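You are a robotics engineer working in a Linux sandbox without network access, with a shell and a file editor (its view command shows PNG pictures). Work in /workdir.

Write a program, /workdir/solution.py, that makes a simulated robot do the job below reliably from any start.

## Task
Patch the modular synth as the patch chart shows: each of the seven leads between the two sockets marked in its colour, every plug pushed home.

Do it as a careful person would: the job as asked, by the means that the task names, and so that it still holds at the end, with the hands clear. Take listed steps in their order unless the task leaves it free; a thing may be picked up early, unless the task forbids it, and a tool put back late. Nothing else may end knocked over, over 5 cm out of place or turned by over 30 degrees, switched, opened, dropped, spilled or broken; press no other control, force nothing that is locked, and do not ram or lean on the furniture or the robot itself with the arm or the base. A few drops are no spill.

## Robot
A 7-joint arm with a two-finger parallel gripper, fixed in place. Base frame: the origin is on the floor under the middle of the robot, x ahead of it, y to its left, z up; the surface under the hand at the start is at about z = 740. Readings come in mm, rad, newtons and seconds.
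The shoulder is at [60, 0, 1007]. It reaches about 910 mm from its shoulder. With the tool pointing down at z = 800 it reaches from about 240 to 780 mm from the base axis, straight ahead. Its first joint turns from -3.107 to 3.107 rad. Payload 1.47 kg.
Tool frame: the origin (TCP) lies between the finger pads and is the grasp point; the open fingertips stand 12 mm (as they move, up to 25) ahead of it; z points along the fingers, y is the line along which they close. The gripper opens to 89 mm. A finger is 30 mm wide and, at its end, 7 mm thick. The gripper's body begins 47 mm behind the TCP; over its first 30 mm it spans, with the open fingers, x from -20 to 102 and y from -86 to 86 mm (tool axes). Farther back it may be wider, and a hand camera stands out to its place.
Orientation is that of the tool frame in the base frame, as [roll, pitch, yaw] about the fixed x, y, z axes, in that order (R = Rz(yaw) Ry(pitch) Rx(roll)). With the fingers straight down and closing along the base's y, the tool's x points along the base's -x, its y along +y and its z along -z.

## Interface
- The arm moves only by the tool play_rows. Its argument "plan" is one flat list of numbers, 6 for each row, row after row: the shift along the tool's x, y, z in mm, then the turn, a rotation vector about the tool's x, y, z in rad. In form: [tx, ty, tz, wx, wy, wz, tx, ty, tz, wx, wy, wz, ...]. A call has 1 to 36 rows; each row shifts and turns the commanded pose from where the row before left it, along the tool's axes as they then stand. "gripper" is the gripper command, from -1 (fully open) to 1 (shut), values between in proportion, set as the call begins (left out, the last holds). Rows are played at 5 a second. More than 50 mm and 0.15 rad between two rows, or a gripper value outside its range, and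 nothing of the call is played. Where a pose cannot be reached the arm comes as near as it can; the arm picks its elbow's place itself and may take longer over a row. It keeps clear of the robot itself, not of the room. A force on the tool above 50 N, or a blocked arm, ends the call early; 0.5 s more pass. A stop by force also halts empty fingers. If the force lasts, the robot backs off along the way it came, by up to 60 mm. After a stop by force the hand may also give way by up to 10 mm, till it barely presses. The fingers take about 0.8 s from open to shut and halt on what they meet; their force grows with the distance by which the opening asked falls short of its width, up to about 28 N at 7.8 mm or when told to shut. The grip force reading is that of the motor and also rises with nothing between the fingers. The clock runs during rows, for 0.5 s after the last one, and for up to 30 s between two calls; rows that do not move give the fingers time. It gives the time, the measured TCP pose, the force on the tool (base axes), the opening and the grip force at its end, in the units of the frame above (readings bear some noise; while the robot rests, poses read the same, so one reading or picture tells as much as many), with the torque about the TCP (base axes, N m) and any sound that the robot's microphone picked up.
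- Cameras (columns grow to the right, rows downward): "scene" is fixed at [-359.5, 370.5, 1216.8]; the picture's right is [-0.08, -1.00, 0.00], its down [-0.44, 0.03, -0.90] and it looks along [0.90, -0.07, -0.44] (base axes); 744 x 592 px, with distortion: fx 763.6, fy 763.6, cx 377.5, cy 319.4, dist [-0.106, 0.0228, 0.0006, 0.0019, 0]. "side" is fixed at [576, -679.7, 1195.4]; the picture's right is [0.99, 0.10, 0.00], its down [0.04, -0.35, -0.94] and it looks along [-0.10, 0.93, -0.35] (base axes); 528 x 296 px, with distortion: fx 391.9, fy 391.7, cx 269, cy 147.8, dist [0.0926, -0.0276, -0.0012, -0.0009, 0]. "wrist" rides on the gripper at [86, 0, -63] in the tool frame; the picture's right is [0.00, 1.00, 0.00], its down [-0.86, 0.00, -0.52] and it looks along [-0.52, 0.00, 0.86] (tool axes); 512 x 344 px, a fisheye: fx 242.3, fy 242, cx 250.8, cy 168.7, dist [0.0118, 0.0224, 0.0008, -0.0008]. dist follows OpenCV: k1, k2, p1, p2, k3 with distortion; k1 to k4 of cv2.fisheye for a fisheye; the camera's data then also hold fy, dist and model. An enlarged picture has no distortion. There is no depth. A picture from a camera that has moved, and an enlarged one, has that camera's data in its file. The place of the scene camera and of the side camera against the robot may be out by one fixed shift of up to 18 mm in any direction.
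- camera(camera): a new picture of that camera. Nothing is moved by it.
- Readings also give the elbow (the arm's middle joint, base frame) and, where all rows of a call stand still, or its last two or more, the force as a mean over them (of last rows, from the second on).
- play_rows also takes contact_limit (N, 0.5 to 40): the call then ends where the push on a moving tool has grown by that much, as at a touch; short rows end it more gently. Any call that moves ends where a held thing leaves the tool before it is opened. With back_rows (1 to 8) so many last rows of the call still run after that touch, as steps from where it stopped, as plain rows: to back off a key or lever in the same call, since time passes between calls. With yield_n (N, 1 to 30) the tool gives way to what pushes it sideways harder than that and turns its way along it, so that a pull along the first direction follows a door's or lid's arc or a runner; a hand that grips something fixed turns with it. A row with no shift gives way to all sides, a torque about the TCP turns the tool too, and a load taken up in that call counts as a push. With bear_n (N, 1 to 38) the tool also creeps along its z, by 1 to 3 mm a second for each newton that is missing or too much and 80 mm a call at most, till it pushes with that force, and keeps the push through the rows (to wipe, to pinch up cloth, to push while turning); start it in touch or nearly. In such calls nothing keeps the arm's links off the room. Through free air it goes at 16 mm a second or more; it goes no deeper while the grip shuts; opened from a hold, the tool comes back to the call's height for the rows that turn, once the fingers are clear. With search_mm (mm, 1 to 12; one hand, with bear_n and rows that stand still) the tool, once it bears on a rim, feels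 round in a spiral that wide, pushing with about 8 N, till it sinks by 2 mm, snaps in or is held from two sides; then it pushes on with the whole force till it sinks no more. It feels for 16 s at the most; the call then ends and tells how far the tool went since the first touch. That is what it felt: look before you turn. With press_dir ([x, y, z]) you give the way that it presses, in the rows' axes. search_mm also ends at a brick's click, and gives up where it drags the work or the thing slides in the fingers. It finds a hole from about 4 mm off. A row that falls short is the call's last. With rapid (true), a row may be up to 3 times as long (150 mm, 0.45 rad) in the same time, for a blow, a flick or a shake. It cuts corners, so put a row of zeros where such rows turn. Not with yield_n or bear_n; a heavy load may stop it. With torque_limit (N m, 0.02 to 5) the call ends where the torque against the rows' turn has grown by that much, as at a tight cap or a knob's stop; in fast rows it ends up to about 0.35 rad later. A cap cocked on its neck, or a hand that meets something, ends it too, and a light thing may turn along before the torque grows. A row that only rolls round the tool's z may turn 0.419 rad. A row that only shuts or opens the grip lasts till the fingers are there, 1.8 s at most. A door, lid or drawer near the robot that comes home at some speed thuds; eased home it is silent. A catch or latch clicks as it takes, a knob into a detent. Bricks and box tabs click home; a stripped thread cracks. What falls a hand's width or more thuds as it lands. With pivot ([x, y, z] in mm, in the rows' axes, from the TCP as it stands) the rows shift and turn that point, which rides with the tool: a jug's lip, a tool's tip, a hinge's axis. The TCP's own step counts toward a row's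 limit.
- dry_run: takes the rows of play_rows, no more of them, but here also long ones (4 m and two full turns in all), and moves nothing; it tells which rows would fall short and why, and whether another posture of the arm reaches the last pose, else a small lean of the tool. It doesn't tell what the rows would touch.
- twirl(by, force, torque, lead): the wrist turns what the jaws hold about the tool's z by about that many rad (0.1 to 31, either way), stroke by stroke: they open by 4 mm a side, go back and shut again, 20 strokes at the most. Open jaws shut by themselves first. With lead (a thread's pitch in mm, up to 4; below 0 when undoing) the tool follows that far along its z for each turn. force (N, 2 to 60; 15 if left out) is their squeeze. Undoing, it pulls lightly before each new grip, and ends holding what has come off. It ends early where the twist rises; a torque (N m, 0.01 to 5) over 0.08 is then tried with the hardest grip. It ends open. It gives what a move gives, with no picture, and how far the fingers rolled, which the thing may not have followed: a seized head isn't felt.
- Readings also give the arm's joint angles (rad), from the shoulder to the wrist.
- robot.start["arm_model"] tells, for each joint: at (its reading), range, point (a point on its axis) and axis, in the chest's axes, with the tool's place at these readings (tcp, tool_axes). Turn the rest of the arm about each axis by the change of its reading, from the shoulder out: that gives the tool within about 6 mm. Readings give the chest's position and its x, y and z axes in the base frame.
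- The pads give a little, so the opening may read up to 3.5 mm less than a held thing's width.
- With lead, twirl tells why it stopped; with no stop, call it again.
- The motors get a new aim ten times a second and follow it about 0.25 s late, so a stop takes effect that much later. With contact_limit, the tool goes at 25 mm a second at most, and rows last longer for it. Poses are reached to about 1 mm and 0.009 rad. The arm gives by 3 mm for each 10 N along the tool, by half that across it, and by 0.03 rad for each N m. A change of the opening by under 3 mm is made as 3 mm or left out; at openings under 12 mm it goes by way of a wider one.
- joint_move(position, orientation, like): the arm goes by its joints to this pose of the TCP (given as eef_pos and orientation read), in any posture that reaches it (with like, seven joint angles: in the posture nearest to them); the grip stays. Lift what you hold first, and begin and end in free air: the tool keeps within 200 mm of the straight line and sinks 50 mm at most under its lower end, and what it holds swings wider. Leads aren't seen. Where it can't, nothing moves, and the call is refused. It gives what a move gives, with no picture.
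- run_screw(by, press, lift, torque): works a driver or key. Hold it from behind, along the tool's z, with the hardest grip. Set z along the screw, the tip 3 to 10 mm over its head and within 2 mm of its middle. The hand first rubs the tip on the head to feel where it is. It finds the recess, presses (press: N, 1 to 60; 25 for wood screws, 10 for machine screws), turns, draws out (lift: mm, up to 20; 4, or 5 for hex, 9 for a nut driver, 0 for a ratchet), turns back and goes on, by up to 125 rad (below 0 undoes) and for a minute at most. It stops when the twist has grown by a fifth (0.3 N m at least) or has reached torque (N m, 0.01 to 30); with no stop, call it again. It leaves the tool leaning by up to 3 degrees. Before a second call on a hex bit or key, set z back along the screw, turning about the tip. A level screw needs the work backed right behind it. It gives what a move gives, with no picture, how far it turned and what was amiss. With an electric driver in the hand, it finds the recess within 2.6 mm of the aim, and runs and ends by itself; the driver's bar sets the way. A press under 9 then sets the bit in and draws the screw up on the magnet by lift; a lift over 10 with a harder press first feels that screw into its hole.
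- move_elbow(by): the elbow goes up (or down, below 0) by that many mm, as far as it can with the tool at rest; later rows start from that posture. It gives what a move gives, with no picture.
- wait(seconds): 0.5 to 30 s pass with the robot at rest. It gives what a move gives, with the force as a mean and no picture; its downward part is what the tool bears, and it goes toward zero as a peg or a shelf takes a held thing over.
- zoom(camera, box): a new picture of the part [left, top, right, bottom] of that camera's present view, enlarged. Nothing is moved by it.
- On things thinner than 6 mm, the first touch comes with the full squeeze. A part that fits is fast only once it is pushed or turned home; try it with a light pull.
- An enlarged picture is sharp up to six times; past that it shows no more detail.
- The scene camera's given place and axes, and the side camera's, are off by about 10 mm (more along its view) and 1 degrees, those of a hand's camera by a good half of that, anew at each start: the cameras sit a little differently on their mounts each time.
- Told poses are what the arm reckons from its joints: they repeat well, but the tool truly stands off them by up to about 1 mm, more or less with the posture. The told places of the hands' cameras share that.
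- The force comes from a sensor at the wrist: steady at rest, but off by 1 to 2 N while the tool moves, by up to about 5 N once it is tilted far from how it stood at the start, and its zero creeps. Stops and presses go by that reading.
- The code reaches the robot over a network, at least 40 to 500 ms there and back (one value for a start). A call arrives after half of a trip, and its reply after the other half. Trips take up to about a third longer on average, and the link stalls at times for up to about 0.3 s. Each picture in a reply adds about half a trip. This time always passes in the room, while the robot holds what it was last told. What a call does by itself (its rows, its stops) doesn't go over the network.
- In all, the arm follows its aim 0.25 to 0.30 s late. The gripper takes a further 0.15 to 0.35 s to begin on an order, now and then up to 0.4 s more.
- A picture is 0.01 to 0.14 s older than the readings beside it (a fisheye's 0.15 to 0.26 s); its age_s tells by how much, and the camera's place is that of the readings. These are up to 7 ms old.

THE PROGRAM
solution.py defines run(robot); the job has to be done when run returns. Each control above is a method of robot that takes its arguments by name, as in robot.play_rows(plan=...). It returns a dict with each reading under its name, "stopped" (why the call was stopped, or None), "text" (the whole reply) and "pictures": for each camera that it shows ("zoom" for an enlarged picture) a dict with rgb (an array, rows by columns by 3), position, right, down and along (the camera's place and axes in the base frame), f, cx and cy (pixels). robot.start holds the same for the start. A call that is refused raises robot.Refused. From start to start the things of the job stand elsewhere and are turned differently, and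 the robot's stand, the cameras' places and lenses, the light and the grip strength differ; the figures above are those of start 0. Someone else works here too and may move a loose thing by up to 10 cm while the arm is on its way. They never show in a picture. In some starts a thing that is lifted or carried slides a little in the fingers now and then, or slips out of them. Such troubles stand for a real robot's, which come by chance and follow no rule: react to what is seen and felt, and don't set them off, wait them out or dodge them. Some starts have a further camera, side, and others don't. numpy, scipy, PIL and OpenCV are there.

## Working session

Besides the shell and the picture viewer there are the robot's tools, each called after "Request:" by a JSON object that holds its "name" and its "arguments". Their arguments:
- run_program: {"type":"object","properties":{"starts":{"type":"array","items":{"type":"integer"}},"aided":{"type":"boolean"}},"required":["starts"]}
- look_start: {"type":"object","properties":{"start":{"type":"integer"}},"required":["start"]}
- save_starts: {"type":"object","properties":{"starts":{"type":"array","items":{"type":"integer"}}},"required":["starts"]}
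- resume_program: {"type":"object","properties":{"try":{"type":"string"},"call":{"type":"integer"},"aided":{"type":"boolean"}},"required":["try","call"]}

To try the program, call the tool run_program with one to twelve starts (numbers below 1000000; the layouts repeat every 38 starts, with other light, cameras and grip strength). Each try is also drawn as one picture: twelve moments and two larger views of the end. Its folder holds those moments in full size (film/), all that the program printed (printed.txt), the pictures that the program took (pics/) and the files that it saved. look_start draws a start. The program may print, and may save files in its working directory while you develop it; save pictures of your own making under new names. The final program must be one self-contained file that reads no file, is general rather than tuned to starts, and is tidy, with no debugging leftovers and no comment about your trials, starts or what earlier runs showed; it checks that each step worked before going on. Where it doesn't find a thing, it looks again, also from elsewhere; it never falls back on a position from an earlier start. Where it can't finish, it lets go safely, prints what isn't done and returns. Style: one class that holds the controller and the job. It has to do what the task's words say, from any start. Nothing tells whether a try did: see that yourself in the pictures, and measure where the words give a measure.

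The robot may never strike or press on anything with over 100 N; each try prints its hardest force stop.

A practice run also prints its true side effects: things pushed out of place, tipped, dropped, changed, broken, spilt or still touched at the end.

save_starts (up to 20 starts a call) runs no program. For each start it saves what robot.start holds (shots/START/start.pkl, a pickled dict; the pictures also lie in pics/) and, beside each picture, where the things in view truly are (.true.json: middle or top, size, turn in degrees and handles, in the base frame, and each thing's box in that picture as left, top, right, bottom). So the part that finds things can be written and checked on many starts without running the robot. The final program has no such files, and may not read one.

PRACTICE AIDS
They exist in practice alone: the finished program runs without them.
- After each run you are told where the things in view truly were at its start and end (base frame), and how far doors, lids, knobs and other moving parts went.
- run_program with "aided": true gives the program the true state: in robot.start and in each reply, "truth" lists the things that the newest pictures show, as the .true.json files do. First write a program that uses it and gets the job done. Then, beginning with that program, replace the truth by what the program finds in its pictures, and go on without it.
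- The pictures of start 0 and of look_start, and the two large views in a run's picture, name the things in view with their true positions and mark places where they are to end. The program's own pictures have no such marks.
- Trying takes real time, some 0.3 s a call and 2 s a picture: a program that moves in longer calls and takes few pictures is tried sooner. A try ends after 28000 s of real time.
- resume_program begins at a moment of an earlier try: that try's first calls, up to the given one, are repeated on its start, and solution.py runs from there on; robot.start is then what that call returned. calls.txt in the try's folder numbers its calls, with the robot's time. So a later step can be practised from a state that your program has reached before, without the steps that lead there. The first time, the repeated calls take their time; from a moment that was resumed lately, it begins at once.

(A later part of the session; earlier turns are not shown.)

```bash
cd /workdir; cat src/20_synth.py src/25_chart.py src/30_plugs.py
```

```text
# ---------------------------------------------------------------- finding the synth

def shade(view):
    """+1 where the picture is light grey, -1 where it is black, 0 where it is coloured."""
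    rgb = cv2.GaussianBlur(view.rgb.astype(np.float32), (0, 0), 0.8) + 4
    light = rgb.mean(-1)
    level = np.percentile(light, 90)
    pale = np.clip((rgb.min(-1) / rgb.max(-1) - 0.5) / 0.2, 0, 1)
    return (np.clip((light / level - 0.45) / 0.3, 0, 1) * pale
            - np.clip((0.5 - light / level) / 0.2, 0, 1)).astype(np.float32)


def stripes(u, v, v_range):
    """The modules' pattern of light (+1) and black (-1), 0 off the panel."""
    column = np.floor(u / PITCH + 5)
    inside = (column >= 0) & (column < 10) & (v > v_range[0]) & (v < v_range[1])
    return np.where(np.isin(column, LIGHT_COLUMNS), 0.8, -1.2) * inside


def stripe_scores(view, cell, xs, ys, yaws):
    """How well the panel's stripes fit the view, by yaw and place in the plane of the panel."""
    values, valid = view.sample(plane_grid(upright(0, 0, TABLE + PANEL_HEIGHT, 0), xs, ys), shade(view))
    seen = values * valid
    seen -= cv2.GaussianBlur(seen, (0, 0), 50 / cell)
    dx, dy = np.meshgrid(*[np.arange(-int(205 / cell), int(205 / cell) + 1) * cell] * 2)
    scores = []
    for c, s in zip(np.cos(yaws), np.sin(yaws)):
        pattern = stripes(c * dx + s * dy, c * dy - s * dx, PANEL_V).astype(np.float32)
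        scores.append(cv2.filter2D(seen, -1, pattern / np.abs(pattern).sum(), borderType=cv2.BORDER_CONSTANT))
    return np.array(scores)


def synth_candidates(views, count=3):
    """Likely frames of the synth within reach and facing the robot, best first."""
    cell, yaws = 5.0, np.radians(np.arange(-180, 180, 3))
    xs, ys = np.arange(-300, 1000, cell), np.arange(-1000, 1000, cell)
    total = 0
    for view in views:
        scores = stripe_scores(view, cell, xs, ys, yaws)
        total = total + 0.3 * scores + ndimage.maximum_filter(scores, (3, 7, 7))
    x, y = np.meshgrid(xs, ys)
    facing = np.cos(yaws)[:, None, None] * y - np.sin(yaws)[:, None, None] * x
    total[(facing < 200) | (np.hypot(x, y) > 820)] = -9
    found = []
    for _ in range(count):
        k, row, column = np.unravel_index(total.argmax(), total.shape)
        found.append(upright(xs[column], ys[row], TABLE + PANEL_HEIGHT, yaws[k]))
        total[:, np.hypot(x - xs[column], y - ys[row]) < 80] = -9
    return found


def synth_near(view, guess, reach):
    """The frame within reach of a guess at which the stripes fit this view best, and the fit."""
    cell = 2.0
    yaws = np.arctan2(guess.R[1, 0], guess.R[0, 0]) + np.radians(np.arange(-6, 6.1, 0.75)) * reach / 30
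    span = np.arange(-210 - reach, 211 + reach, cell)
    scores = stripe_scores(view, cell, guess.p[0] + span, guess.p[1] + span, yaws)
    scores[:, np.hypot(*np.meshgrid(span, span)) > reach] = -9
    k, row, column = np.unravel_index(scores.argmax(), scores.shape)
    return upright(guess.p[0] + span[column], guess.p[1] + span[row], guess.p[2], yaws[k]), scores.max()


def socket_middle(view, grey, place, radius):
    """The middle of the bare socket near a place, about which it looks the same after half a turn."""
    cell = 0.25
    span = np.arange(-21, 22) * cell
    window = np.hypot(*np.meshgrid(span, span)) < radius
    for _ in range(6):
        patch, valid = view.sample(plane_grid(place, span, span), grey)
        patch = cv2.GaussianBlur(patch, (0, 0), 1.2)
        dv, du = np.gradient(patch + patch[::-1, ::-1], cell)
        odd = (patch - patch[::-1, ::-1])[window]
        step = np.linalg.lstsq(np.column_stack([du[window], dv[window]]), -odd, rcond=None)[0]
        place = Frame(place.out(np.r_[np.clip(step, -0.4, 0.4), 0]), place.R)
    if valid.all() and odd.std() < 0.45 * patch[window].std() and np.abs(step).max() < 0.05:
        return place.p
    return None


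def find_sockets(view, synth, reach, sockets=SOCKETS, radius=5.2):
    """Pixels of the bare sockets that are seen, all shifted alike by up to reach from where expected."""
    cell, slack = 0.5, 1.0 + 0.12 * reach
    span = np.arange(-reach - 6, reach + 6.01, cell)
    r = np.hypot(*np.meshgrid(*[np.arange(-8, 9) * cell] * 2))
    hole, nut = r < 1.6, (r > 2.4) & (r < 3.6)
    kernel = (nut / nut.sum() - hole / hole.sum()).astype(np.float32)
    grey = np.sqrt(view.rgb.astype(np.float32).mean(-1))
    responses = {}
    for socket in sockets:
        patch, valid = view.sample(plane_grid(Frame(synth.out(socket_place(socket)), synth.R), span, span), grey)
        responses[socket] = np.clip(cv2.filter2D(patch, -1, kernel), 0, None) * valid
    u, v = np.meshgrid(span, span)
    votes = sum(cv2.GaussianBlur(np.minimum(response, 2), (0, 0), 0.6 * slack / cell)
                for response in responses.values())
    best = (votes * (np.hypot(u, v) <= reach)).argmax()
    nearby = np.hypot(u - u.flat[best], v - v.flat[best]) <= slack
    found = {}
    for socket, response in responses.items():
        k = (response * nearby).argmax()
        if response.flat[k] * nearby.flat[k] > 0.7:
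            guess = Frame(synth.out(socket_place(socket) + [u.flat[k], v.flat[k], 0]), synth.R)
            middle = socket_middle(view, grey, guess, radius)
            if middle is not None:
                found[socket] = view.project(middle)
    return found


def find_edge(view, synth):
    """A frame on the table's front edge, with its y axis pointing inward."""
    rgb = view.rgb.astype(np.float32)
    warmth, vs = np.clip(rgb[..., 0] - rgb[..., 2], 0, None), np.arange(-400, -129, 3.0)
    step = np.repeat([-1.0, 1.0], 10)
    found = []
    for yaw in bearing_of(synth.R[:, 0]) + np.radians(np.arange(-16, 16.1, 1)):
        frame = upright(*synth.p[:2], TABLE, yaw)
        values, valid = view.sample(plane_grid(frame, np.arange(-220, 221, 10.0), vs), warmth)
        rise = ndimage.correlate1d(values, step, axis=0) * ndimage.minimum_filter1d(valid, len(step), axis=0)
        found.append((rise.mean(1).max(), frame.shifted(frame.R[:, 1] * vs[rise.mean(1).argmax()])))
    return max(found, key=lambda pair: pair[0])[1]


def mounted(view, mount):
    """The view with its camera's told place corrected by the error of its mount."""
    told = view.frame
    return replace(view, frame=Frame(told.out(mount[:3]), told.R @ turn(mount[3:])))


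def unmounted(view, mount):
    R = view.frame.R @ turn(-mount[3:])
    return replace(view, frame=Frame(view.frame.p - R @ mount[:3], R))


def fit_synth(sightings, synth):
    """Synth frame, error of the camera's mount and misfit (mm) from (view, socket pixels) pairs."""
    start = np.r_[synth.p[:2], TABLE + PANEL_HEIGHT, bearing_of(synth.R[:, 0])]
    synth_spread = np.array([30, 30, 1.0, 0.1])
    mount_spread = np.array([5, 5, 5, 0.008, 0.008, 0.008])
    posture_spread = np.array([0.4, 0.4, 0.4, 0.001, 0.001, 0.001])
    data = [(view, np.array([socket_place(s) for s in found]), np.array(list(found.values())))
            for view, found in sightings]

    def misfits(x):
        frame = upright(*(start + x[:4] * synth_spread))
        parts = []
        for k, (view, places, pixels) in enumerate(data):
            seen = mounted(view, x[4:10] * mount_spread + x[10 + 6 * k:16 + 6 * k] * posture_spread)
            points = frame.out(places)
            scale = seen.frame.into(points)[:, 2:] / seen.focal
            parts.append(((seen.project(points) - pixels) * scale).ravel())
        return np.concatenate(parts)

    x = optimize.least_squares(lambda x: np.r_[softened(misfits(x) / 0.08), x],
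                               np.zeros(10 + 6 * len(data)), max_nfev=60).x
    return upright(*(start + x[:4] * synth_spread)), x[4:10] * mount_spread, np.median(np.abs(misfits(x)))


# ---------------------------------------------------------------- reading the chart

def chart_frame(synth, u, v, yaw, height=CHART_HEIGHT, lean=CHART_LEAN):
    right = turn(UP * yaw) @ synth.R[:, 0]
    return Frame(synth.out([u, v, height - PANEL_HEIGHT]),
                 axes(np.cross(right, UP) * np.cos(lean) + UP * np.sin(lean), right))


def find_chart(view, synth):
    """The frame of the chart behind the synth, and how well its drawing fits (up to 1)."""
    grey = cv2.GaussianBlur(np.log(view.rgb.astype(np.float32).mean(-1) + 20), (0, 0), 1.2)
    cell = 4.0
    us, vs, wide = np.arange(-184, 185, cell), np.arange(-48, 97, cell), np.arange(-520, 521, cell)
    drawing = np.minimum(stripes(*np.meshgrid(us, vs), PANEL_V), 0).astype(np.float32)
    best = -1, None
    for yaw in np.radians(np.arange(-36, 37, 4)):
        for v in np.arange(150, 360, 12):
            frame = chart_frame(synth, 0, v, yaw)
            strip = view.sample(plane_grid(frame, wide * CHART_SCALE, vs * CHART_SCALE), grey)[0]
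            fits = cv2.matchTemplate(strip, drawing, cv2.TM_CCOEFF_NORMED)[0]
            along = (wide[fits.argmax()] - us[0]) * CHART_SCALE
            if fits.max() > best[0]:
                best = fits.max(), (along * np.cos(yaw), v + along * np.sin(yaw), yaw, CHART_HEIGHT, CHART_LEAN)

    def misfit(x):
        frame = chart_frame(synth, *(best[1] + x * [8, 8, 0.04, 5, 0.03]))
        seen = view.sample(plane_grid(frame, us * CHART_SCALE, vs * CHART_SCALE), grey)[0]
        return 0.002 * (x[3:] ** 2).sum() - np.corrcoef(seen.ravel(), drawing.ravel())[0, 1]

    fit = optimize.minimize(misfit, np.zeros(5), method="Nelder-Mead",
                            options={"initial_simplex": np.vstack([np.zeros(5), np.eye(5)]), "xatol": 0.03})
    return chart_frame(synth, *(best[1] + fit.x * [8, 8, 0.04, 5, 0.03])), -fit.fun


def patch_colour(view, frame, place, half):
    span = np.linspace(-half, half, 7)
    values, valid = view.sample(plane_grid(Frame(frame.out(place), frame.R), span, span))
    return np.median(values.reshape(-1, 3), 0) if valid.all() else np.full(3, np.nan)


def light_grey(view, frame, scale=1.0):
    """The colour of the light modules, on the synth or on its drawing."""
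    places = [socket_place((0, column)) + [side, 0, 0] for column in LIGHT_COLUMNS for side in (-12, 12)]
    return np.nanmedian([patch_colour(view, frame, place * scale, 2) for place in places], 0)


def read_chart(view, chart):
    """The sockets marked in each colour."""
    grey = light_grey(view, chart, CHART_SCALE)
    marked = {}
    for socket in SOCKETS:
        colour = patch_colour(view, chart, socket_place(socket) * CHART_SCALE, 2) / grey
        if colour.max() > 0.5:
            name = max(COLOURS, key=lambda name: unit(COLOURS[name]) @ unit(colour))
            marked.setdefault(name, []).append(socket)
    return marked


# ---------------------------------------------------------------- seeing plugs

@dataclass
class Plug:
    """The middle of a barrel's front shoulder, and the way its pin points."""
    p: np.ndarray
    a: np.ndarray

    def behind(self, length):
        return self.p - np.multiply.outer(length, self.a)

    @property
    def middle(self):
        return self.behind(BARREL_LENGTH / 2)

    @property
    def tip(self):
        return self.behind(-PIN_LENGTH)

    @property
    def back(self):
        return self.behind(PLUG_BACK)

    @property
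    def bottom(self):
        """The height of the barrel's lowest point."""
        return self.behind([CHAMFER, BARREL_LENGTH])[:, 2].min() - BARREL_RADIUS * np.hypot(*self.a[:2])

    @property
    def on_table(self):
        """Whether it rests on the table, level or tipped a little by its cord."""
        return bool(abs(self.bottom - TABLE) < 3 and abs(self.a[2]) < 0.36)

    def out_of(self, frame):
        return Plug(frame.out(self.p), frame.R @ self.a)

    def into(self, frame):
        return Plug(frame.into(self.p), self.a @ frame.R)


def tint(rgb):
    """Shares of red and blue in a colour, and, counting less, its brightness."""
    rgb = np.asarray(rgb, np.float32)
    total = rgb.sum(-1)
    return np.stack([rgb[..., 0] / total, rgb[..., 2] / total, 0.09 * np.log(total)], -1)


def likenesses(view, grey):
    """For each lead and pixel, 1 if it has the lead's colour, and 0 if another explains it better."""
    seen = tint((cv2.GaussianBlur(view.rgb.astype(np.float32), (0, 0), 0.7) + 2) / grey) - tint(WOOD)
    square = np.einsum("ijk,ijk->ij", seen, seen)
    shares, distances = [], []
    for way in tint([*COLOURS.values(), CHEEK, BLACK]) - tint(WOOD):
        shares.append(seen @ way / (way @ way))
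        nearest = np.clip(shares[-1], 0.55, 1.25)
        distances.append(np.sqrt(np.abs(square + (way @ way) * nearest * (nearest - 2 * shares[-1]))))
    likes = {}
    for k, colour in enumerate(COLOURS):
        margin = np.min(distances[:k] + distances[k + 1:], 0) - distances[k]
        likes[colour] = np.clip(2.5 * shares[k] - 0.7, 0, 1) * np.clip(0.6 + margin / 0.03, 0, 1)
    return likes


def plug_scores(view, colour, places, ways):
    """How much the view looks like a plug (up to 1) with its shoulder at each place."""
    side = unit(np.cross(ways, places - view.frame.p))
    score = 1.0
    for coloured, weight, along, across in (
            (True, 0.7, (2, 7, 12, 17, 22), (-3.5,)), (True, 0.7, (2, 7, 12, 17, 22), (3.5,)),
            (True, 0.6, (27, 31, 35, 40), (0,)), (False, 0.8, (2, 9, 16, 23), (-8, 8)),
            (False, 0.6, (33, 40), (-5, 5)), (False, 0.8, (-3.5, -8), (-3.2, 3.2))):
        s, w = (ticks.reshape(-1, 1) for ticks in np.meshgrid(along, across))
        values, valid = view.sample(places[:, None] - s * ways[:, None] + w * side[:, None], view.likes[colour])
        score = score * (1 - weight * np.where(valid, 1 - values if coloured else values, 0.5).mean(1))
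    return score


def thick_spots(view, colour, count):
    """Pixels at which the colour lies as thick as on a barrel."""
    like = view.likes[colour]
    middle = view.rays(np.array(like.shape[::-1]) / 2)
    scale = view.focal[0] * max(-middle[2], 0.3) / (view.frame.p[2] - TABLE)
    spots = cv2.GaussianBlur(like, (0, 0), 3.5 * scale) - 0.8 * cv2.GaussianBlur(like, (0, 0), 10 * scale)
    rows, columns = np.nonzero((spots == ndimage.maximum_filter(spots, int(14 * scale) | 1)) & (spots > 0.22))
    return np.column_stack([columns, rows])[np.argsort(-spots[rows, columns])[:count]]


def way_of(bearing, pitch):
    return np.stack([np.cos(bearing) * np.cos(pitch), np.sin(bearing) * np.cos(pitch), np.sin(pitch)], -1)


def guess_plugs(views, colour, heights, pitches, count=10):
    """Plugs seen in the first view, as (score in all views, plug), best first.

    Their barrels' middles are sought at these heights, and their pins at these pitches.
    """
    grid = np.stack(np.meshgrid(heights, np.radians(np.arange(0, 360, 15)), pitches, [-5, 0, 5], [0]), -1)
    spread = np.array([3.0 * (len(heights) > 1), 0.12, 0.15 * (len(pitches) > 1), 2.5, 1.5])
    random, eye, found = np.random.default_rng(0), views[0].frame.p, []
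    for ray in views[0].rays(thick_spots(views[0], colour, count)):
        trials = grid.reshape(-1, 5)
        for shrink in (1, 0.7, 0.4, 0.25, 0):
            height, bearing, pitch, ahead, aside = trials.T
            ways = way_of(bearing, pitch)
            places = (eye + np.outer((height - eye[2]) / min(ray[2], -0.1), ray)
                      + (BARREL_LENGTH / 2 + ahead[:, None]) * ways
                      + aside[:, None] * way_of(bearing + np.pi / 2, 0 * pitch))
            scores = np.prod([plug_scores(view, colour, places, ways) for view in views], 0)
            best = np.argsort(-scores)[:5]
            trials = np.repeat(trials[best], 60, 0) + random.normal(size=(300, 5)) * spread * shrink
        found.append((scores[best[0]] ** (1 / len(views)), Plug(places[best[0]], ways[best[0]])))
    kept = []
    for score, plug in sorted(found, key=lambda pair: -pair[0]):
        if all(np.linalg.norm(plug.middle - other.middle) > 9 for _, other in kept):
            kept.append((score, plug))
    return kept


def outline(plug, eye, whole=True):
    """Points on a plug's outline as seen from the eye, or only on its front; and points 1 mm outside."""
    sight = unit(plug.p - eye)
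    side = unit(np.cross(plug.a, sight))
    facing, beyond = plug.a @ sight, np.cross(side, plug.a)
    along = np.r_[np.linspace(2, 22, 9), 24.5, 25.0, 29, 32, 34.5] if whole else np.linspace(1.5, 4.5, 3)
    radii, further = (np.interp(s, *PROFILE)[:, None] for s in (along, along + 0.1))
    taper = (further - radii) / 0.1
    rolled = np.clip(-taper * facing / np.sqrt(1.001 - facing ** 2), -0.8, 0.8)
    points, normals = [], []
    for sign in (1, -1):
        spokes = rolled * beyond + sign * np.sqrt(1 - rolled ** 2) * side
        points.append(plug.behind(along) + radii * spokes)
        normals.append(unit(spokes + taper * plug.a))
    angles = np.radians(np.outer([1, -1], np.linspace(6 if facing > 0 else 30, 60, 5))).reshape(-1, 1)
    spokes = -np.sign(facing) * np.cos(angles) * beyond + np.sin(angles) * side
    normals.append(unit(np.cos(angles) * np.cross(sight, side) + np.sin(angles) * side * abs(facing)))
    wide = (normals[-1] * (spokes - plug.a)).sum(1, keepdims=True) > 0
    points.append(plug.p + (BARREL_RADIUS - CHAMFER) * spokes + wide * CHAMFER * (spokes - plug.a))
    points = np.vstack(points)
    return points, points + np.vstack(normals)


def edge_offsets(view, colour, plug, reach, whole):
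    """How far outside its outline's points a plug's edge is seen (mm), and where one is seen."""
    points, outside = outline(plug, view.frame.p, whole)
    pixel = np.linalg.norm(plug.p - view.frame.p) / view.focal[0]
    step = pixel / 2
    gap = int(max(5, 0.5 / step))
    offsets = np.arange(-int(reach / step) - gap, int(reach / step) + gap + 1) * step
    lines = points[:, None] + offsets[:, None] * (outside - points)[:, None]
    rgb, valid = view.sample(lines, cv2.GaussianBlur(view.rgb.astype(np.float32), (0, 0), 1.0))
    own = view.sample(lines, view.likes[colour])[0]
    slope = np.linalg.norm(np.gradient(rgb, axis=1), axis=-1)[:, gap:-gap]
    strength = slope * own[:, :-2 * gap] * (1 - 0.7 * own[:, 2 * gap:])
    offsets = offsets[gap:-gap]
    peak = offsets[(strength / (1 + (offsets / reach) ** 2)).argmax(1)]
    weights = slope ** 3 * (np.abs(offsets - peak[:, None]) < 2.2 * pixel) + 1e-9
    return weights @ offsets / weights.sum(1), valid.all(1) & (strength.max(1) > 0.4)


def fit_plug(views, colour, plug, prior=None, reaches=(3.0, 1.5, 0.9), whole=True):
    """The plug whose outline fits the views, and the share of its outline that is seen to fit.

    `prior` gives further errors of a plug, in spreads, from what else is known of it.
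    """
    guess = plug
    tilt = axes(plug.a, np.cross(plug.a, views[0].frame.p - plug.p))

    def plug_of(x):
        a = unit(tilt @ [0.1 * x[3], 0.1 * x[4], 1.0])
        return Plug(guess.middle + 3 * x[:3] + a * BARREL_LENGTH / 2, a)

    def in_views(x):
        plug = plug_of(x)
        shifts = np.vstack([np.zeros(3), 0.7 * x[5:].reshape(-1, 3)])
        return [Plug(plug.p + shift, plug.a) for shift in shifts]

    def misfits(x, edges):
        parts = []
        for view, plug, (pixels, normals, seen) in zip(views, in_views(x), edges):
            at = view.project(outline(plug, view.frame.p, whole)[0])
            parts.append((((at - pixels) * normals).sum(1))[seen])
        return np.concatenate(parts)

    x = np.zeros(2 + 3 * len(views))
    for reach in reaches:
        edges = []
        for view, plug in zip(views, in_views(x)):
            offsets, seen = edge_offsets(view, colour, plug, reach, whole)
            at, outside = (view.project(points) for points in outline(plug, view.frame.p, whole))
            scale = np.linalg.norm(outside - at, axis=1, keepdims=True) + 1e-9
            spread = np.hypot(0.35, scale * 0.06 * reach)
            edges.append((at + offsets[:, None] * (outside - at), (outside - at) / scale / spread, seen))
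        x = optimize.least_squares(
            lambda x: np.r_[softened(misfits(x, edges)), x * np.where(np.arange(len(x)) < 5, 0.4, 1.0),
                            prior(plug_of(x)) if prior else []], x, max_nfev=12).x
    return plug_of(x), (np.abs(misfits(x, edges)) < 2.5).sum() / sum(len(edge[2]) for edge in edges)


def fit_rims(view, plug, spreads):
    """A held plug, seen from behind, by its three rims; and how plainly these show (from about 0.5 on, well).

    `spreads` tell how well its place along its axis, its place across it and its pitch were known.
    """
    side = unit(np.cross(plug.a, view.frame.p - plug.p))
    near = np.cross(side, plug.a)
    shifts, asides = np.arange(-8, 8.01, 0.08), np.arange(-1.5, 1.51, 0.15)
    image = cv2.GaussianBlur(np.sqrt(view.rgb.astype(np.float32) + 4), (0, 0), 1.3)
    stations, profiles, places = np.array([CHAMFER, BARREL_LENGTH, PLUG_BACK]), [], []
    for along, radius, arc in zip(stations, np.interp(stations, *PROFILE), (0.9, 0.9, 1.5)):
        angles = np.linspace(-arc, arc, 17)[:, None]
        spokes = np.cos(angles) * near + np.sin(angles) * side
        middles = plug.behind(along) + shifts[:, None, None] * near + asides[:, None] * side
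        inner, outer = (view.sample(middles.reshape(-1, 1, 3) + (radius + step) * spokes, image)[0]
                        for step in (-0.15, 0.15))
        contrast = np.linalg.norm(outer - inner, axis=-1).reshape(len(shifts), len(asides), -1)
        strength = np.log1p(contrast / 0.2).mean(-1)
        profiles.append(strength.max(1) - np.median(strength))
        places.append(middles[np.arange(len(shifts)), strength.argmax(1)])
    front, back = np.indices((len(shifts),) * 2)
    rear = np.round(front + (back - front) * (stations[1] - stations[0]) / (stations[2] - stations[0])).astype(int)
    pitch = (shifts[back] - shifts[front]) / PLUG_BACK
    rear_profile = ndimage.maximum_filter1d(profiles[1], 3)
    plain = np.cbrt(np.maximum(0.03, [profiles[0][front], rear_profile[rear], profiles[2][back]]).prod(0))
    best = (plain / (1 + (pitch / 0.3) ** 2 + (shifts[rear] / 7) ** 2)).argmax()
    picks = front.flat[best], rear.flat[best], back.flat[best]
    seen = [view.project(places[k][pick - 1 + profiles[k][max(pick - 1, 0):pick + 2].argmax()])
            for k, pick in enumerate(picks)]
    scale = np.linalg.norm(plug.p - view.frame.p) / view.focal[0]

    def plug_of(x):
        a = unit(plug.a + x[2] * spreads[2] * near + x[4] * 0.02 * side)
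        return Plug(plug.behind(17) + x[0] * spreads[0] * plug.a + x[1] * spreads[1] * near + x[3] * 0.3 * side + 17 * a, a)

    x = optimize.least_squares(lambda x: np.r_[
        ((view.project(plug_of(x).behind(stations)) - seen) * scale / [0.3, 0.08]).ravel(), x], np.zeros(5)).x
    return plug_of(x), plain.flat[best]


def resting_on(level, spread, known, angle_spread):
    """The prior of a plug that rests on a level surface, pitched about as known."""
    return lambda plug: [(plug.bottom - level) / spread, (plug.a[2] - known.a[2]) / angle_spread]


def near_to(known, eye, depth_spread, angle_spread):
    """The prior of a plug whose distance from the eye and whose direction are about known."""
    return lambda plug: np.r_[(plug.behind(20) - known.behind(20)) @ unit(known.p - eye) / depth_spread,
                              (plug.a - known.a) / angle_spread]


def cord_points(views, colour):
    """Points of a lead's cord on which three views agree, and the way that it runs at each."""
    thin = [cv2.morphologyEx(view.likes[colour], cv2.MORPH_TOPHAT, np.ones((25, 25))) for view in views]
    pixels = np.argwhere(cv2.erode(thin[0], np.ones((3, 3))) > 0.5)[:, ::-1]
    if len(pixels) < 20:
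        return np.zeros((0, 3)), np.zeros((0, 3))
    rays, eye = views[0].rays(pixels[::len(pixels) // 700 + 1]), views[0].frame.p
    heights = TABLE + np.arange(2, 190, 1.5)
    lines = eye + rays[:, None] * ((heights - eye[2]) / np.minimum(rays[:, 2:], -0.1))[..., None]
    agreement = np.prod([np.multiply(*view.sample(lines, cv2.GaussianBlur(image, (0, 0), 1.5)))
                         for view, image in zip(views[1:], thin[1:])], 0)
    points = lines[np.arange(len(lines)), agreement.argmax(1)][agreement.max(1) > 0.35]
    middles, ways = [], []
    for point in points[::3]:
        near = points[np.linalg.norm(points - point, axis=1) < 12]
        if len(near) >= 8:
            _, spreads, directions = np.linalg.svd(near - near.mean(0))
            if spreads[0] > 2.5 * spreads[1]:
                middles.append(near.mean(0))
                ways.append(directions[0])
    return np.reshape(middles, (-1, 3)), np.reshape(ways, (-1, 3))
```

```bash
cd /workdir; cat src/40_room.py src/45_grips.py
```

```text
# ---------------------------------------------------------------- keeping clear of the room

def box_points(low, high, step):
    """Points all over the faces of a box."""
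    ticks = [np.linspace(a, b, int(np.ceil((b - a) / step)) + 1) for a, b in zip(low, high)]
    points = np.stack(np.meshgrid(*ticks), -1).reshape(-1, 3)
    return points[((points == low) | (points == high)).any(1)]


def box_distance(points, low, high):
    out = np.maximum(np.subtract(low, points), np.subtract(points, high))
    return np.linalg.norm(np.maximum(out, 0), axis=-1) + np.minimum(out.max(-1), 0)


def hand_outline(opening):
    """Points on the hand, in the tool frame, and the room that each should have."""
    half = opening / 2
    fingers = np.vstack([box_points((-15, half, -10), (15, half + 8, CORNER[2]), 10),
                         box_points((-11, half, -25), (11, half + 16, 12), 16)])
    body = np.vstack([box_points(low, high, 22) for low, high in (
        ((-14, -max(54, half + 42), -75), (14, max(54, half + 42), -30)),
        ((-22, -53, -70), (22, 53, -42)), ((-32, -53, -110), (32, 53, -70)),
        ((-39, -50, -180), (39, 50, -110)), ((-58, -22, -122), (-30, 22, -72)),
        ((40, -8, -122), (72, 8, -90)))])
    camera = CAMERA + box_points((-14, -14, -27), (14, 14, 0), 14) @ turn([0, CAMERA_TILT, 0]).T
    points = np.vstack([fingers, fingers * [1, -1, 1], body, camera])
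    return points, np.where(np.arange(len(points)) < 2 * len(fingers), 0.0, 3.0)


def link_spheres(joint_points, tool_places):
    """Centres of spheres of LINK_RADIUS that cover forearm and wrist."""
    elbow, wrist, flange = joint_points[:, 3], joint_points[:, 5], joint_points[:, 6]
    back = unit(flange - tool_places)
    return np.stack([elbow + (wrist - elbow) * share for share in (0.3, 0.55, 0.8, 1.0)]
                    + [flange + back * 50, flange + back * 95], 1)


@dataclass
class Room:
    """What stands in the way: table, synth, chart, standing plugs and the unknown to the sides."""
    synth: Frame
    chart: Frame
    column: np.ndarray
    plugs: tuple = ()
    edge: Frame = None

    def distance(self, points, near=None):
        """How far points are from all but the table; around `near` nothing unknown stands."""
        local = self.synth.into(points)
        gap = np.minimum(box_distance(local, (-CASE_U, CASE_V[0], -99), (CASE_U, CASE_V[1], 0)),
                         box_distance(local, (-170, KNOB_V - 12, 0), (170, KNOB_V + 12, 20)))
        gap = np.minimum(gap, box_distance(self.chart.into(points), *CHART_BOX) - 6)
        gap = np.minimum(gap, np.maximum(np.linalg.norm(points[..., :2] - self.column[:2], axis=-1) - 55,
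                                         points[..., 2] - self.column[2] - 55))
        for socket in self.plugs:
            off = local - socket_place(socket)
            radial = np.linalg.norm(off[..., :2], axis=-1) - BARREL_RADIUS
            gap = np.minimum(gap, np.maximum(radial, off[..., 2] - PLUG_BACK - 4))
        aside = np.maximum(WORK_U - np.abs(local[..., 0]), points[..., 2] - TABLE - UNKNOWN_HEIGHT)
        if near is not None:
            aside = np.maximum(aside, 115 - np.linalg.norm((points - near)[..., :2], axis=-1))
        return np.minimum(np.minimum(gap, aside), WORK_V - local[..., 1])

    def clearance(self, poses, opening, spheres=None, near=None):
        """The room to spare at each pose, for the hand and, if given, for the links' spheres."""
        outline, room = hand_outline(opening)
        points = np.array([pose.out(outline) for pose in poses])
        gap = (np.minimum(self.distance(points, near), points[..., 2] - TABLE + 4) - room).min(1)
        if spheres is not None:
            links = np.minimum(self.distance(spheres, near), spheres[..., 2] - TABLE)
            gap = np.minimum(gap, links.min(1) - LINK_RADIUS)
        return gap

    def from_loops(self, poses):
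        """How far the hand is, at each pose, from where the cords of the standing plugs may loop."""
        outline = hand_outline(GAP)[0][::3]
        local = self.synth.into([pose.out(outline) for pose in poses])
        gap = np.full(len(poses), 200.0)
        for socket in self.plugs:
            radial = np.linalg.norm((local - socket_place(socket))[..., :2], axis=-1)
            gap = np.minimum(gap, np.maximum(radial - LOOP_RADIUS, local[..., 2] - LOOP_HEIGHT).min(1))
        return gap

    def on_table(self, points):
        """How far places are within the free part of the table."""
        level = points * [1, 1, 0] + UP * (TABLE + 45)
        return np.minimum(self.distance(level), self.edge.into(level)[..., 1])

    def hides(self, eye, point):
        line = point + np.linspace(0.06, 1, 40)[:, None] * (eye - point)
        return self.distance(line, point).min() < 0


def glide(start, goal, count=None):
    """Poses straight from start to goal, so many or a row apart."""
    twist = turn_between(start.R, goal.R)
    count = count or int(max(np.linalg.norm(goal.p - start.p) / 45, np.linalg.norm(twist) / 0.135)) + 1
    return [Frame(start.p + (goal.p - start.p) * share, turn(twist * share) @ start.R)
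            for share in np.arange(1, count + 1) / count]


def rows_along(start, poses):
    rows = []
    for pose in poses:
        rows.append(np.r_[start.into(pose.p), turn_between(start.R, pose.R) @ start.R])
        start = pose
    return rows


class Litter:
    """A map of where each lead was last seen to lie on the table."""
    CELL, LOW, HIGH = 4.0, np.array([-200.0, -800.0]), np.array([900.0, 800.0])

    def __init__(self):
        columns, rows = ((self.HIGH - self.LOW) / self.CELL).astype(int)
        self.maps = {colour: np.zeros((rows, columns), bool) for colour in COLOURS}

    def note(self, view, grey):
        grid = plane_grid(upright(0, 0, TABLE + 3, 0), *(np.arange(low, high, self.CELL)
                                                         for low, high in zip(self.LOW, self.HIGH)))
        rgb, valid = view.sample(grid)
        valid &= rgb.sum(-1) > 0.33 * grey.sum()
        for colour, like in view.likes.items():
            self.maps[colour][valid] = view.sample(grid, cv2.dilate(like, np.ones((3, 3))))[0][valid] > 0.6

    def bends_left(self, colour, plug):
        """Whether, looking the way its pin points, more of a plug's lead lies to its left than to its right."""
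        offsets = self.LOW + self.CELL * np.argwhere(self.maps[colour])[:, ::-1] - plug.middle[:2]
        near = offsets[np.linalg.norm(offsets, axis=1) < 180]
        return (near @ np.cross(UP, plug.a)[:2]).sum() > 0

    def at(self, points, but):
        """Whether any lead but one lies at these points."""
        others = np.any([seen for colour, seen in self.maps.items() if colour != but], 0)
        cells = np.round((points[..., :2] - self.LOW) / self.CELL).astype(int)
        return others[np.clip(cells[..., 1], 0, len(others) - 1), np.clip(cells[..., 0], 0, others.shape[1] - 1)]


# ---------------------------------------------------------------- grips

def lowest_corner(pose):
    """The height of the lowest corner of the fingertips, opened for a plug."""
    return pose.out([[x, y * (GAP / 2 + 7), CORNER[2]] for x in (-15, 15) for y in (-1, 1)])[:, 2].min()


@dataclass(frozen=True)
class Grip:
    """How the hand holds a barrel: at an angle to it, the camera on the pin's side (1) or the cord's."""
    angle: float
    side: int
    along: float
    roll: float = 0.0

    @property
    def for_plugging(self):
        return replace(self, roll=0.0) in PLUGGING

    def down(self, plug):
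        return turn(plug.a * self.roll) @ unit(plug.a * plug.a[2] - UP)

    def on(self, plug):
        """The hand's pose: the fingertips' lowest corner so far along the plug, past its axis or on the table."""
        eased = Plug(plug.p, unit(plug.a * [1, 1, 0.5])) if plug.on_table else plug
        down, c, s = self.down(eased), np.cos(self.angle), np.sin(self.angle)
        R = axes(eased.a * c + down * s, self.side * (eased.a * s - down * c))
        corner = CORNER * [self.side * (1 if c >= 0 else -1), 1, 1]
        pose = Frame(plug.behind(self.along) + GRIP_DEPTH * down - R @ corner, R)
        if plug.on_table:
            return pose.shifted(UP * (TABLE + BARREL_RADIUS - GRIP_DEPTH - lowest_corner(pose)))
        return pose

    def before(self, plug):
        """The pose from which the hand takes a last look and closes in."""
        pose = self.on(plug)
        return pose.shifted(-45 * pose.R[:, 2] - 10 * self.down(plug))


def centred(angle):
    """How far along a plug the fingertips' lowest corner is when the pads are centred on its barrel."""
    slope = np.tan(angle)
    return BARREL_LENGTH / 2 + np.clip(GRIP_DEPTH * (slope - 1 / slope) / 2, -15, 15)


PLUGGING = [Grip(np.radians(angle), -1, 28.0) for angle in (75, 79, 68)]


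AS_TAKEN = Plug(np.array([-13.5, 0.0, 28.5]), np.array([-np.sin(PLUGGING[0].angle), 0.0, np.cos(PLUGGING[0].angle)]))


def presenting(held, tip, camera):
    """The hand's pose, at this heading, in which a held plug stands upright with its tip at a place."""
    R = leaning(camera, np.arccos(held.a[2]))
    R = turn(np.cross(R @ held.a, -UP)) @ R
    return Frame(tip - R @ held.tip, R)


def carrying(held, middle, camera):
    """The hand's pose, at this heading, in which a held plug lies level about a place."""
    R = leaning(camera, np.arccos(held.a[2]) - np.pi / 2)
    return Frame(middle - R @ held.middle, R)


def pushing(shoulder, camera):
    """The hand's pose with the fingers' lower edges just behind the barrel of a standing plug."""
    R = leaning(camera, PLUGGING[0].angle)
    return Frame(shoulder + UP * (BARREL_LENGTH + 4) - R @ LEDGE, R)


def grips_on(plug):
    """Grips for plugging, and others by which a plug can only be moved about, each with what speaks against it."""
    rolls = np.radians([0, -8, 8] if plug.on_table else [0, -15, 15, -35, 35, -60, 60, -90, 90])
    grips = list(zip((0.0, 0.3, 0.5), PLUGGING)) + [
        (3 + 0.8 * np.cos(angle) ** 2 + 0.04 * shift, Grip(angle, side, centred(angle) + shift))
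        for angle, shift, side in product(np.radians([45, 60, 75, 89, 105, 120, 135]), (0, 7), (1, -1))]
    return [(cost + abs(roll) * (5 if plug.on_table else 0.4), replace(grip, roll=roll))
            for (cost, grip), roll in product(grips, rolls)]


def underfoot(views, pose):
    """How much of any lead lies where the fingers of this pose come down."""
    x, y = np.meshgrid(np.linspace(-15, 15, 11), [-19, -15, -11.5, -8.5, 8.5, 11.5, 15, 19])
    ends = pose.out(np.stack([x, y, np.full_like(x, CORNER[2])], -1)).reshape(-1, 3)
    lowest = ends[:, 2].min()
    backs = ends[ends[:, 2] < lowest + 1] - np.array([3, 6, 9, 12])[:, None, None] * pose.R[:, 2]
    points = np.vstack([ends, *backs])
    points = points[points[:, 2] < lowest + 6] * [1, 1, 0] + UP * (lowest + 3)
    seen = [np.max([view.sample(points[None], like)[0] for like in view.likes.values()], 0) for view in views]
    return np.sqrt(6 * np.min(seen, 0).mean())


def lead_order(patch):
    """The leads in an order that fills a back socket, where possible, before the one in front of it."""
    order, left = [], dict(patch)
    while left:
        waiting = {socket for pair in left.values() for socket in pair}
        order.append(min(left, key=lambda name: (
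            sum((1, column) in waiting - set(left[name]) for row, column in left[name] if row == 0),
            -sum(row for row, _ in left[name]), min(column for _, column in left[name]))))
        del left[order[-1]]
    return order
```

```bash
cd /workdir; cat src/60_job.py src/62_find.py
```

```text
# ---------------------------------------------------------------- the controller and the job

class Failed(Exception):
    """A step did not work."""


class NoWay(Failed):
    """A move was not begun, for want of reach or room."""


class Patcher:
    def __init__(self, robot):
        self.robot = robot
        self.chain = Chain.of(robot.start)
        self.bias = np.zeros(3)
        self.held = None
        self.grip = None
        self.heard = ""
        self.note(robot.start)
        self.wrist = View.of(robot.start["pictures"]["wrist"])
        self.eye = Frame(self.tool.into(self.wrist.frame.p), self.tool.R.T @ self.wrist.frame.R)
        self.mount = np.zeros(6)
        self.room = None
        self.sightings = []
        self.grey = None
        self.patch = {}
        self.hints = {colour: [] for colour in COLOURS}
        self.litter = Litter()
        self.seated = set()
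        self.random = np.random.default_rng(0)
        self.doubt = 0.0

    # ------------------------------------------------------------ moving

    def note(self, reply):
        self.reply = reply
        self.tool = Frame(reply["eef_pos"] + self.bias,
                          Rotation.from_euler("xyz", reply["orientation"]).as_matrix())
        self.joints = np.array(reply["joint angles"], float)
        self.force = np.array(reply["wrist_force"], float)
        self.opening = reply["gripper_width"]
        self.heard += reply.get("heard", "")
        if self.held and self.opening < 2:
            raise Failed("the plug slipped out of the fingers")

    def play(self, rows, opening=None, **options):
        """Play rows; returns why they were stopped, if they were."""
        if opening is not None and abs(opening - self.opening) > 1.5:
            options["gripper"] = float(np.clip(1 - opening / 44.5, -1, 1))
        for first in range(0, len(rows), 36):
            self.note(self.robot.play_rows(plan=np.ravel(rows[first:first + 36]).tolist(), **options))
            if self.reply["stopped"]:
                return self.reply["stopped"]
        return None

    def follow(self, poses, still=0, **options):
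        return self.play(rows_along(self.tool, poses) + [np.zeros(6)] * still, **options)

    def spare(self, postures, opening, near=None):
        """The room to spare for hand and links in each of these postures."""
        places, facings, points, spins = self.chain.forward(postures)
        return np.minimum(self.room.clearance([Frame(*pose) for pose in zip(places, facings)], opening,
                                              link_spheres(points, places), near),
                          self.chain.from_mast(points, spins)[0] + 18)

    def stops_along(self, track, opening, near, needs):
        """Few places on a track between which the joints can go straight, or None if it isn't clear.

        `needs` is the room wanted from solid things and from loops of cord; near the ends, less will do.
        """
        def gaps(postures):
            return np.column_stack([self.spare(postures, opening, near), self.room.from_loops(self.chain.poses(postures))])

        places, ends, stops = self.chain.forward(track)[0], gaps(track[[0, -1]]) - [3, 15], [0]
        while stops[-1] < len(track) - 1:
            for k in range(len(track) - 1, stops[-1], -3):
                line = np.linspace(track[stops[-1]], track[k], k - stops[-1] + 1)
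                at = self.chain.forward(line)[0]
                off = np.linalg.norm(at[:, None] - places, axis=-1)
                if off.min(1).max() > (25 if self.held else 80) or at[:, 2].min() < at[[0, -1], 2].min() - 25:
                    continue
                if (gaps(line) >= np.minimum((ends + 0.12 * off[:, [0, -1], None]).min(1), needs)).all():
                    stops.append(k)
                    break
            else:
                return None
        return stops[1:]

    def hop(self, pose, posture):
        """Go by the joints to a pose; returns whether the robot found a way."""
        try:
            self.note(self.robot.joint_move(position=(pose.p - self.bias).tolist(), like=posture.tolist(),
                                            orientation=Rotation.from_matrix(pose.R).as_euler("xyz").tolist()))
        except self.robot.Refused:
            return False
        if self.reply["stopped"]:
            raise Failed(self.reply["stopped"])
        return True

    def go_along(self, track, stops, goal):
        """Hop from stop to stop, in shorter hops where the robot finds no way; returns whether it got there."""
        poses, at = self.chain.poses(track[:-1]) + [goal], 0
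        while stops:
            if not self.hop(poses[stops[0]], track[stops[0]]):
                if stops[0] - at > 3:
                    stops = [(at + stops[0]) // 2] + stops
                    continue
                if not self.held:
                    return False
                if self.follow(glide(self.tool, poses[stops[0]])):
                    raise Failed(self.reply["stopped"])
            at, *stops = stops
        return True

    def tracks_to(self, goal, tethered, like):
        """Tracks from here to a pose, the likeliest first."""
        like, pull = (self.joints, 0.4 if tethered else 0.08) if like is None else (like, 1.0)
        last, cost = self.chain.postures([goal], like, pull)
        if np.isfinite(cost[0]):
            for height, radius in product((0, 50, 100), (0, 1)) if tethered else product((0, 70, 150, 260), (0, 1, 470)):
                yield self.chain.sweep(self.joints, last[0], height, radius)
                if height == radius == 0:
                    tracks, follows = self.chain.trace(self.joints[None], [glide(self.tool, goal, 24)])
                    if follows[0] and self.chain.strain(tracks[0, -1:])[0] < cost + 0.5:
                        yield tracks[0]

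    def travel(self, goal, opening=None, near=None, tethered=False, like=None):
        """Go through free air to a pose, in an easy posture or in one like a given one."""
        width, tried = max(self.opening, opening or 0), []
        for needs in ((18, 0), (8, 0), (8, -np.inf), (0, -np.inf)):
            for k, track in enumerate(self.tracks_to(goal, tethered, like)):
                stops = None if k in tried else self.stops_along(track, width, near, needs)
                if stops and self.go_along(track, stops, goal):
                    if opening is not None and abs(opening - self.opening) > 1.5:
                        self.play([np.zeros(6)] * 4, opening)
                    return
                if stops:
                    tried.append(k)
                    break
        raise NoWay("there is no clear way")

    # ------------------------------------------------------------ looking

    def eye_pose(self, target, distance, R, slant=0.3):
        """The pose with this orientation whose camera sees the target, past the fingertips."""
        return Frame(target - R @ (self.eye.p + distance * np.array([-np.sin(slant), 0, np.cos(slant)])), R)

    def picture(self, target, radius):
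        """An enlarged picture of what lies around a target; the tool's reading is tied to the camera's."""
        told = Frame(self.tool.out(self.eye.p), self.tool.R @ self.eye.R)
        camera = mounted(replace(self.wrist, frame=told), self.mount)
        size = np.array(camera.rgb.shape[1::-1])
        middle = np.clip(camera.project(target), 20, size - 20)
        half = max(22.0, camera.focal[0] * np.arctan2(radius, np.linalg.norm(target - camera.frame.p)))
        reach = np.minimum([half, 0.7 * half], np.minimum(middle, size - middle))
        box = np.round(np.r_[middle - reach, middle + reach]).astype(int).tolist()
        view = View.of(self.robot.zoom(camera="wrist", box=box)["pictures"]["zoom"])
        R = view.frame.R @ self.eye.R.T
        self.tool = Frame(view.frame.p - R @ self.eye.p, R)
        self.bias = self.tool.p - self.reply["eef_pos"]
        view = mounted(view, self.mount)
        if self.grey is not None:
            view.likes = likenesses(view, self.grey)
        return view

    def view_from(self, pose, target, radius, opening=None):
        self.travel(pose, opening, near=target)
        self.play([np.zeros(6)])
        return self.picture(target, radius)

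    def look_at(self, target, distance, radius, unlike=(), opening=None):
        """Look down on a place from an easy pose that is unlike those of some earlier views."""
        outward = np.cross(-UP, unit(target * [1, 1, 0]))[:2]
        poses = [self.eye_pose(target, distance, from_stance(np.r_[outward * lean, camera]))
                 for camera in stance(self.tool.R)[2] + np.radians(np.arange(0, 360, 30))
                 for lean in (-0.2, 0.0, 0.25, 0.5)]
        postures, cost = self.chain.postures(poses)
        cost[self.spare(postures, max(self.opening, opening or 0), target) < 20] = np.inf
        cost += np.maximum(0, -self.room.from_loops(poses)) / 20
        for k, pose in enumerate(poses):
            eye = pose.out(self.eye.p)
            sight = unit(eye - target)
            cost[k] += (0.15 * np.abs(postures[k] - self.joints).max() + 2 * (1 - sight[2])
                        + 3 * self.room.hides(eye, target + UP * 8)
                        + sum(3 * max(0, 1 - np.linalg.norm(sight - unit(view.frame.p - target)) / 0.45)
                              for view in unlike))
        for k in np.argsort(cost)[:4]:
            if np.isfinite(cost[k]):
                try:
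                    view = self.view_from(poses[k], target, radius, opening)
                except Failed:
                    continue
                self.litter.note(view, self.grey)
                return view
        raise Failed("no pose to look from")

    # ------------------------------------------------------------ learning the scene

    def front_pose(self, target, distance, side, lean, slant):
        """A pose that sees the target from in front of the synth, turned so far to the side."""
        camera = bearing_of(-self.room.synth.R[:, 1]) + np.radians(side)
        return self.eye_pose(target, distance, leaning(camera, np.radians(lean)), slant)

    def sight_synth(self, view, reach):
        """Add the sockets in a view to the sightings, and fit synth and camera to all of these."""
        guess = synth_near(view, self.room.synth, reach)[0]
        found = find_sockets(view, guess, 10)
        if len(found) < 6:
            return False
        sightings = self.sightings + [(unmounted(view, self.mount), found)]
        synth, mount, misfit = fit_synth(sightings, self.room.synth if self.sightings else guess)
        if misfit > 0.12:
            return False
        self.sightings, self.room.synth, self.mount = sightings, synth, mount
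        return True

    def find_synth(self):
        """Find the synth in the pictures at hand, then by looking around, and fit it coarsely."""
        pictures = self.robot.start["pictures"]
        views = [View.of(pictures[name]) for name in ("scene", "wrist")]
        for bearing in (None, 0.0, 0.8, -0.8):
            if bearing is not None:
                self.travel(Frame(450 * heading(bearing) + UP * (TABLE + 380), leaning(bearing + 1.5, 0)))
                views = [View.of(self.robot.camera(camera=name)["pictures"][name]) for name in ("scene", "wrist")]
            for guess in synth_candidates(views, 2):
                self.room = Room(guess, chart_frame(guess, 0, 215, 0), self.chain.points[0])
                try:
                    view = self.view_from(self.front_pose(guess.p, 340, 60, -5, 0.3), guess.p, 240)
                except Failed:
                    continue
                self.sightings = []
                if self.sight_synth(view, 60):
                    self.grey = light_grey(view, self.room.synth)
                    return
        raise Failed("the synth was not found")

    def read_patch(self):
        """Find the chart and read which two sockets each colour joins."""
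        self.room.chart = chart_frame(self.room.synth, 0, 215, 0)
        for side, distance in ((15, 420), (0, 400), (-20, 380), (25, 380)):
            target = self.room.chart.p
            try:
                view = self.view_from(self.front_pose(target, distance, side, -42, 0.42), target, 310)
            except Failed:
                continue
            chart, fit = find_chart(view, self.room.synth)
            if fit > 0.55:
                self.room.chart = chart
                marked = read_chart(view, chart)
                if fit > 0.75 and len(marked) == len(COLOURS) and all(len(pair) == 2 for pair in marked.values()):
                    return marked
        raise Failed("the chart could not be read")

    def calibrate(self):
        """Look at the sockets from above and from poses like those of the work, to learn how the camera sits."""
        for u, distance, side, lean in ((40, 230, 90, 25), (-40, 230, -90, 25), (-90, 170, -30, -30),
                                        (0, 190, 25, -35), (90, 170, 35, -30)):
            target = self.room.synth.out([u, 0, 0])
            with suppress(NoWay):
                view = self.view_from(self.front_pose(target, distance, side, lean, 0.42), target, 0.62 * distance)
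                self.sight_synth(view, 30 if len(self.sightings) < 3 else 8)
        if len(self.sightings) < 4:
            raise Failed("the sockets could not be measured")

    # ------------------------------------------------------------ finding loose plugs

    def anchor(self, colour):
        """The back of the lead's plug that is in a socket already, or None."""
        for socket in self.patch[colour]:
            if socket in self.room.plugs:
                return self.room.synth.out(socket_place(socket) + UP * PLUG_BACK)
        return None

    def is_free(self, colour):
        return self.anchor(colour) is None

    def likely_place(self, colour):
        """Where a plug that was not found is likeliest to be."""
        if self.is_free(colour):
            cells = np.argwhere(self.litter.maps[colour])[:, ::-1]
            return np.r_[self.litter.LOW + self.litter.CELL * np.median(cells, 0), TABLE] if len(cells) else self.room.synth.p
        return self.anchor(colour) - 100 * self.room.synth.R[:, 1] - 60 * UP

    def is_loose(self, colour, plug):
        """Whether a loose plug of this lead could be there."""
        u, v, _ = self.room.synth.into(plug.middle)
        anchor = self.anchor(colour)
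        if anchor is not None and not 45 < np.linalg.norm(plug.middle - anchor) < 380:
            return False
        return abs(u) < 480 and abs(v) < 330 and self.room.distance(plug.middle[None], plug.middle)[0] > -2

    def survey(self, places=((-290, -10), (0, -150), (290, -10)), distance=400):
        """Look over the table and note where each lead's plugs seem to be."""
        seen = {colour: [] for colour in COLOURS}
        for u, v in places:
            try:
                view = self.look_at(self.room.synth.out([u, v, -PANEL_HEIGHT]), distance, 0.72 * distance, opening=GAP)
            except Failed:
                continue
            for colour in COLOURS:
                for level in (TABLE, TABLE + PANEL_HEIGHT):
                    for score, plug in guess_plugs([view], colour, [level + BARREL_RADIUS], [0.0], 6):
                        hidden = self.room.hides(view.frame.p, plug.middle)
                        on_top = self.room.distance(plug.middle[None] - UP * 20, plug.middle)[0] < 10
                        if score > 0.4 and self.is_loose(colour, plug) and not hidden and (level == TABLE or on_top):
                            seen[colour].append((score - 0.2 * (level > TABLE), plug.middle))
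        for colour, spots in seen.items():
            self.hints[colour] = []
            for _, place in sorted(spots, key=lambda spot: -spot[0]):
                if all(np.linalg.norm(place - other) > 70 for other in self.hints[colour]):
                    self.hints[colour].append(place)

    def plugs_near(self, colour, target):
        """The lead's loose plugs around a place, each with the two views that show it."""
        views = [self.look_at(target, 290, 150, opening=GAP)]
        for _ in range(2):
            views.append(self.look_at(target, 270, 140, views, GAP))
            found = []
            for pair in ([views[-1], earlier] for earlier in views[:-1]):
                for score, plug in guess_plugs(pair, colour, TABLE + np.arange(5.5, 90, 7),
                                               np.radians([-75, -50, -25, 0, 25]), 6):
                    if score > 0.45 and self.is_loose(colour, plug):
                        plug, share = fit_plug(pair, colour, plug)
                        if plug.bottom < TABLE + 3:
                            plug, share = fit_plug(pair, colour, plug, resting_on(TABLE, 0.4, plug, 0.1), (1.5, 0.9))
                        if share > 0.6 and score + share > 1.35:
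                            found.append((plug, pair))
            if found:
                return found
        return []

    def locate(self, colour):
        """Look for the lead's loose plugs where they were last, then all over the table."""
        for places in (None, ((0, -120), (-290, -10), (290, -10)), ((-170, 30), (170, 30), (-250, -170), (250, -170))):
            if places:
                self.survey(places)
            for target in self.hints[colour][:3]:
                try:
                    found = self.plugs_near(colour, target)
                except Failed:
                    continue
                if found:
                    self.hints[colour] = [found[0][0].middle]
                    return found
        return []
```

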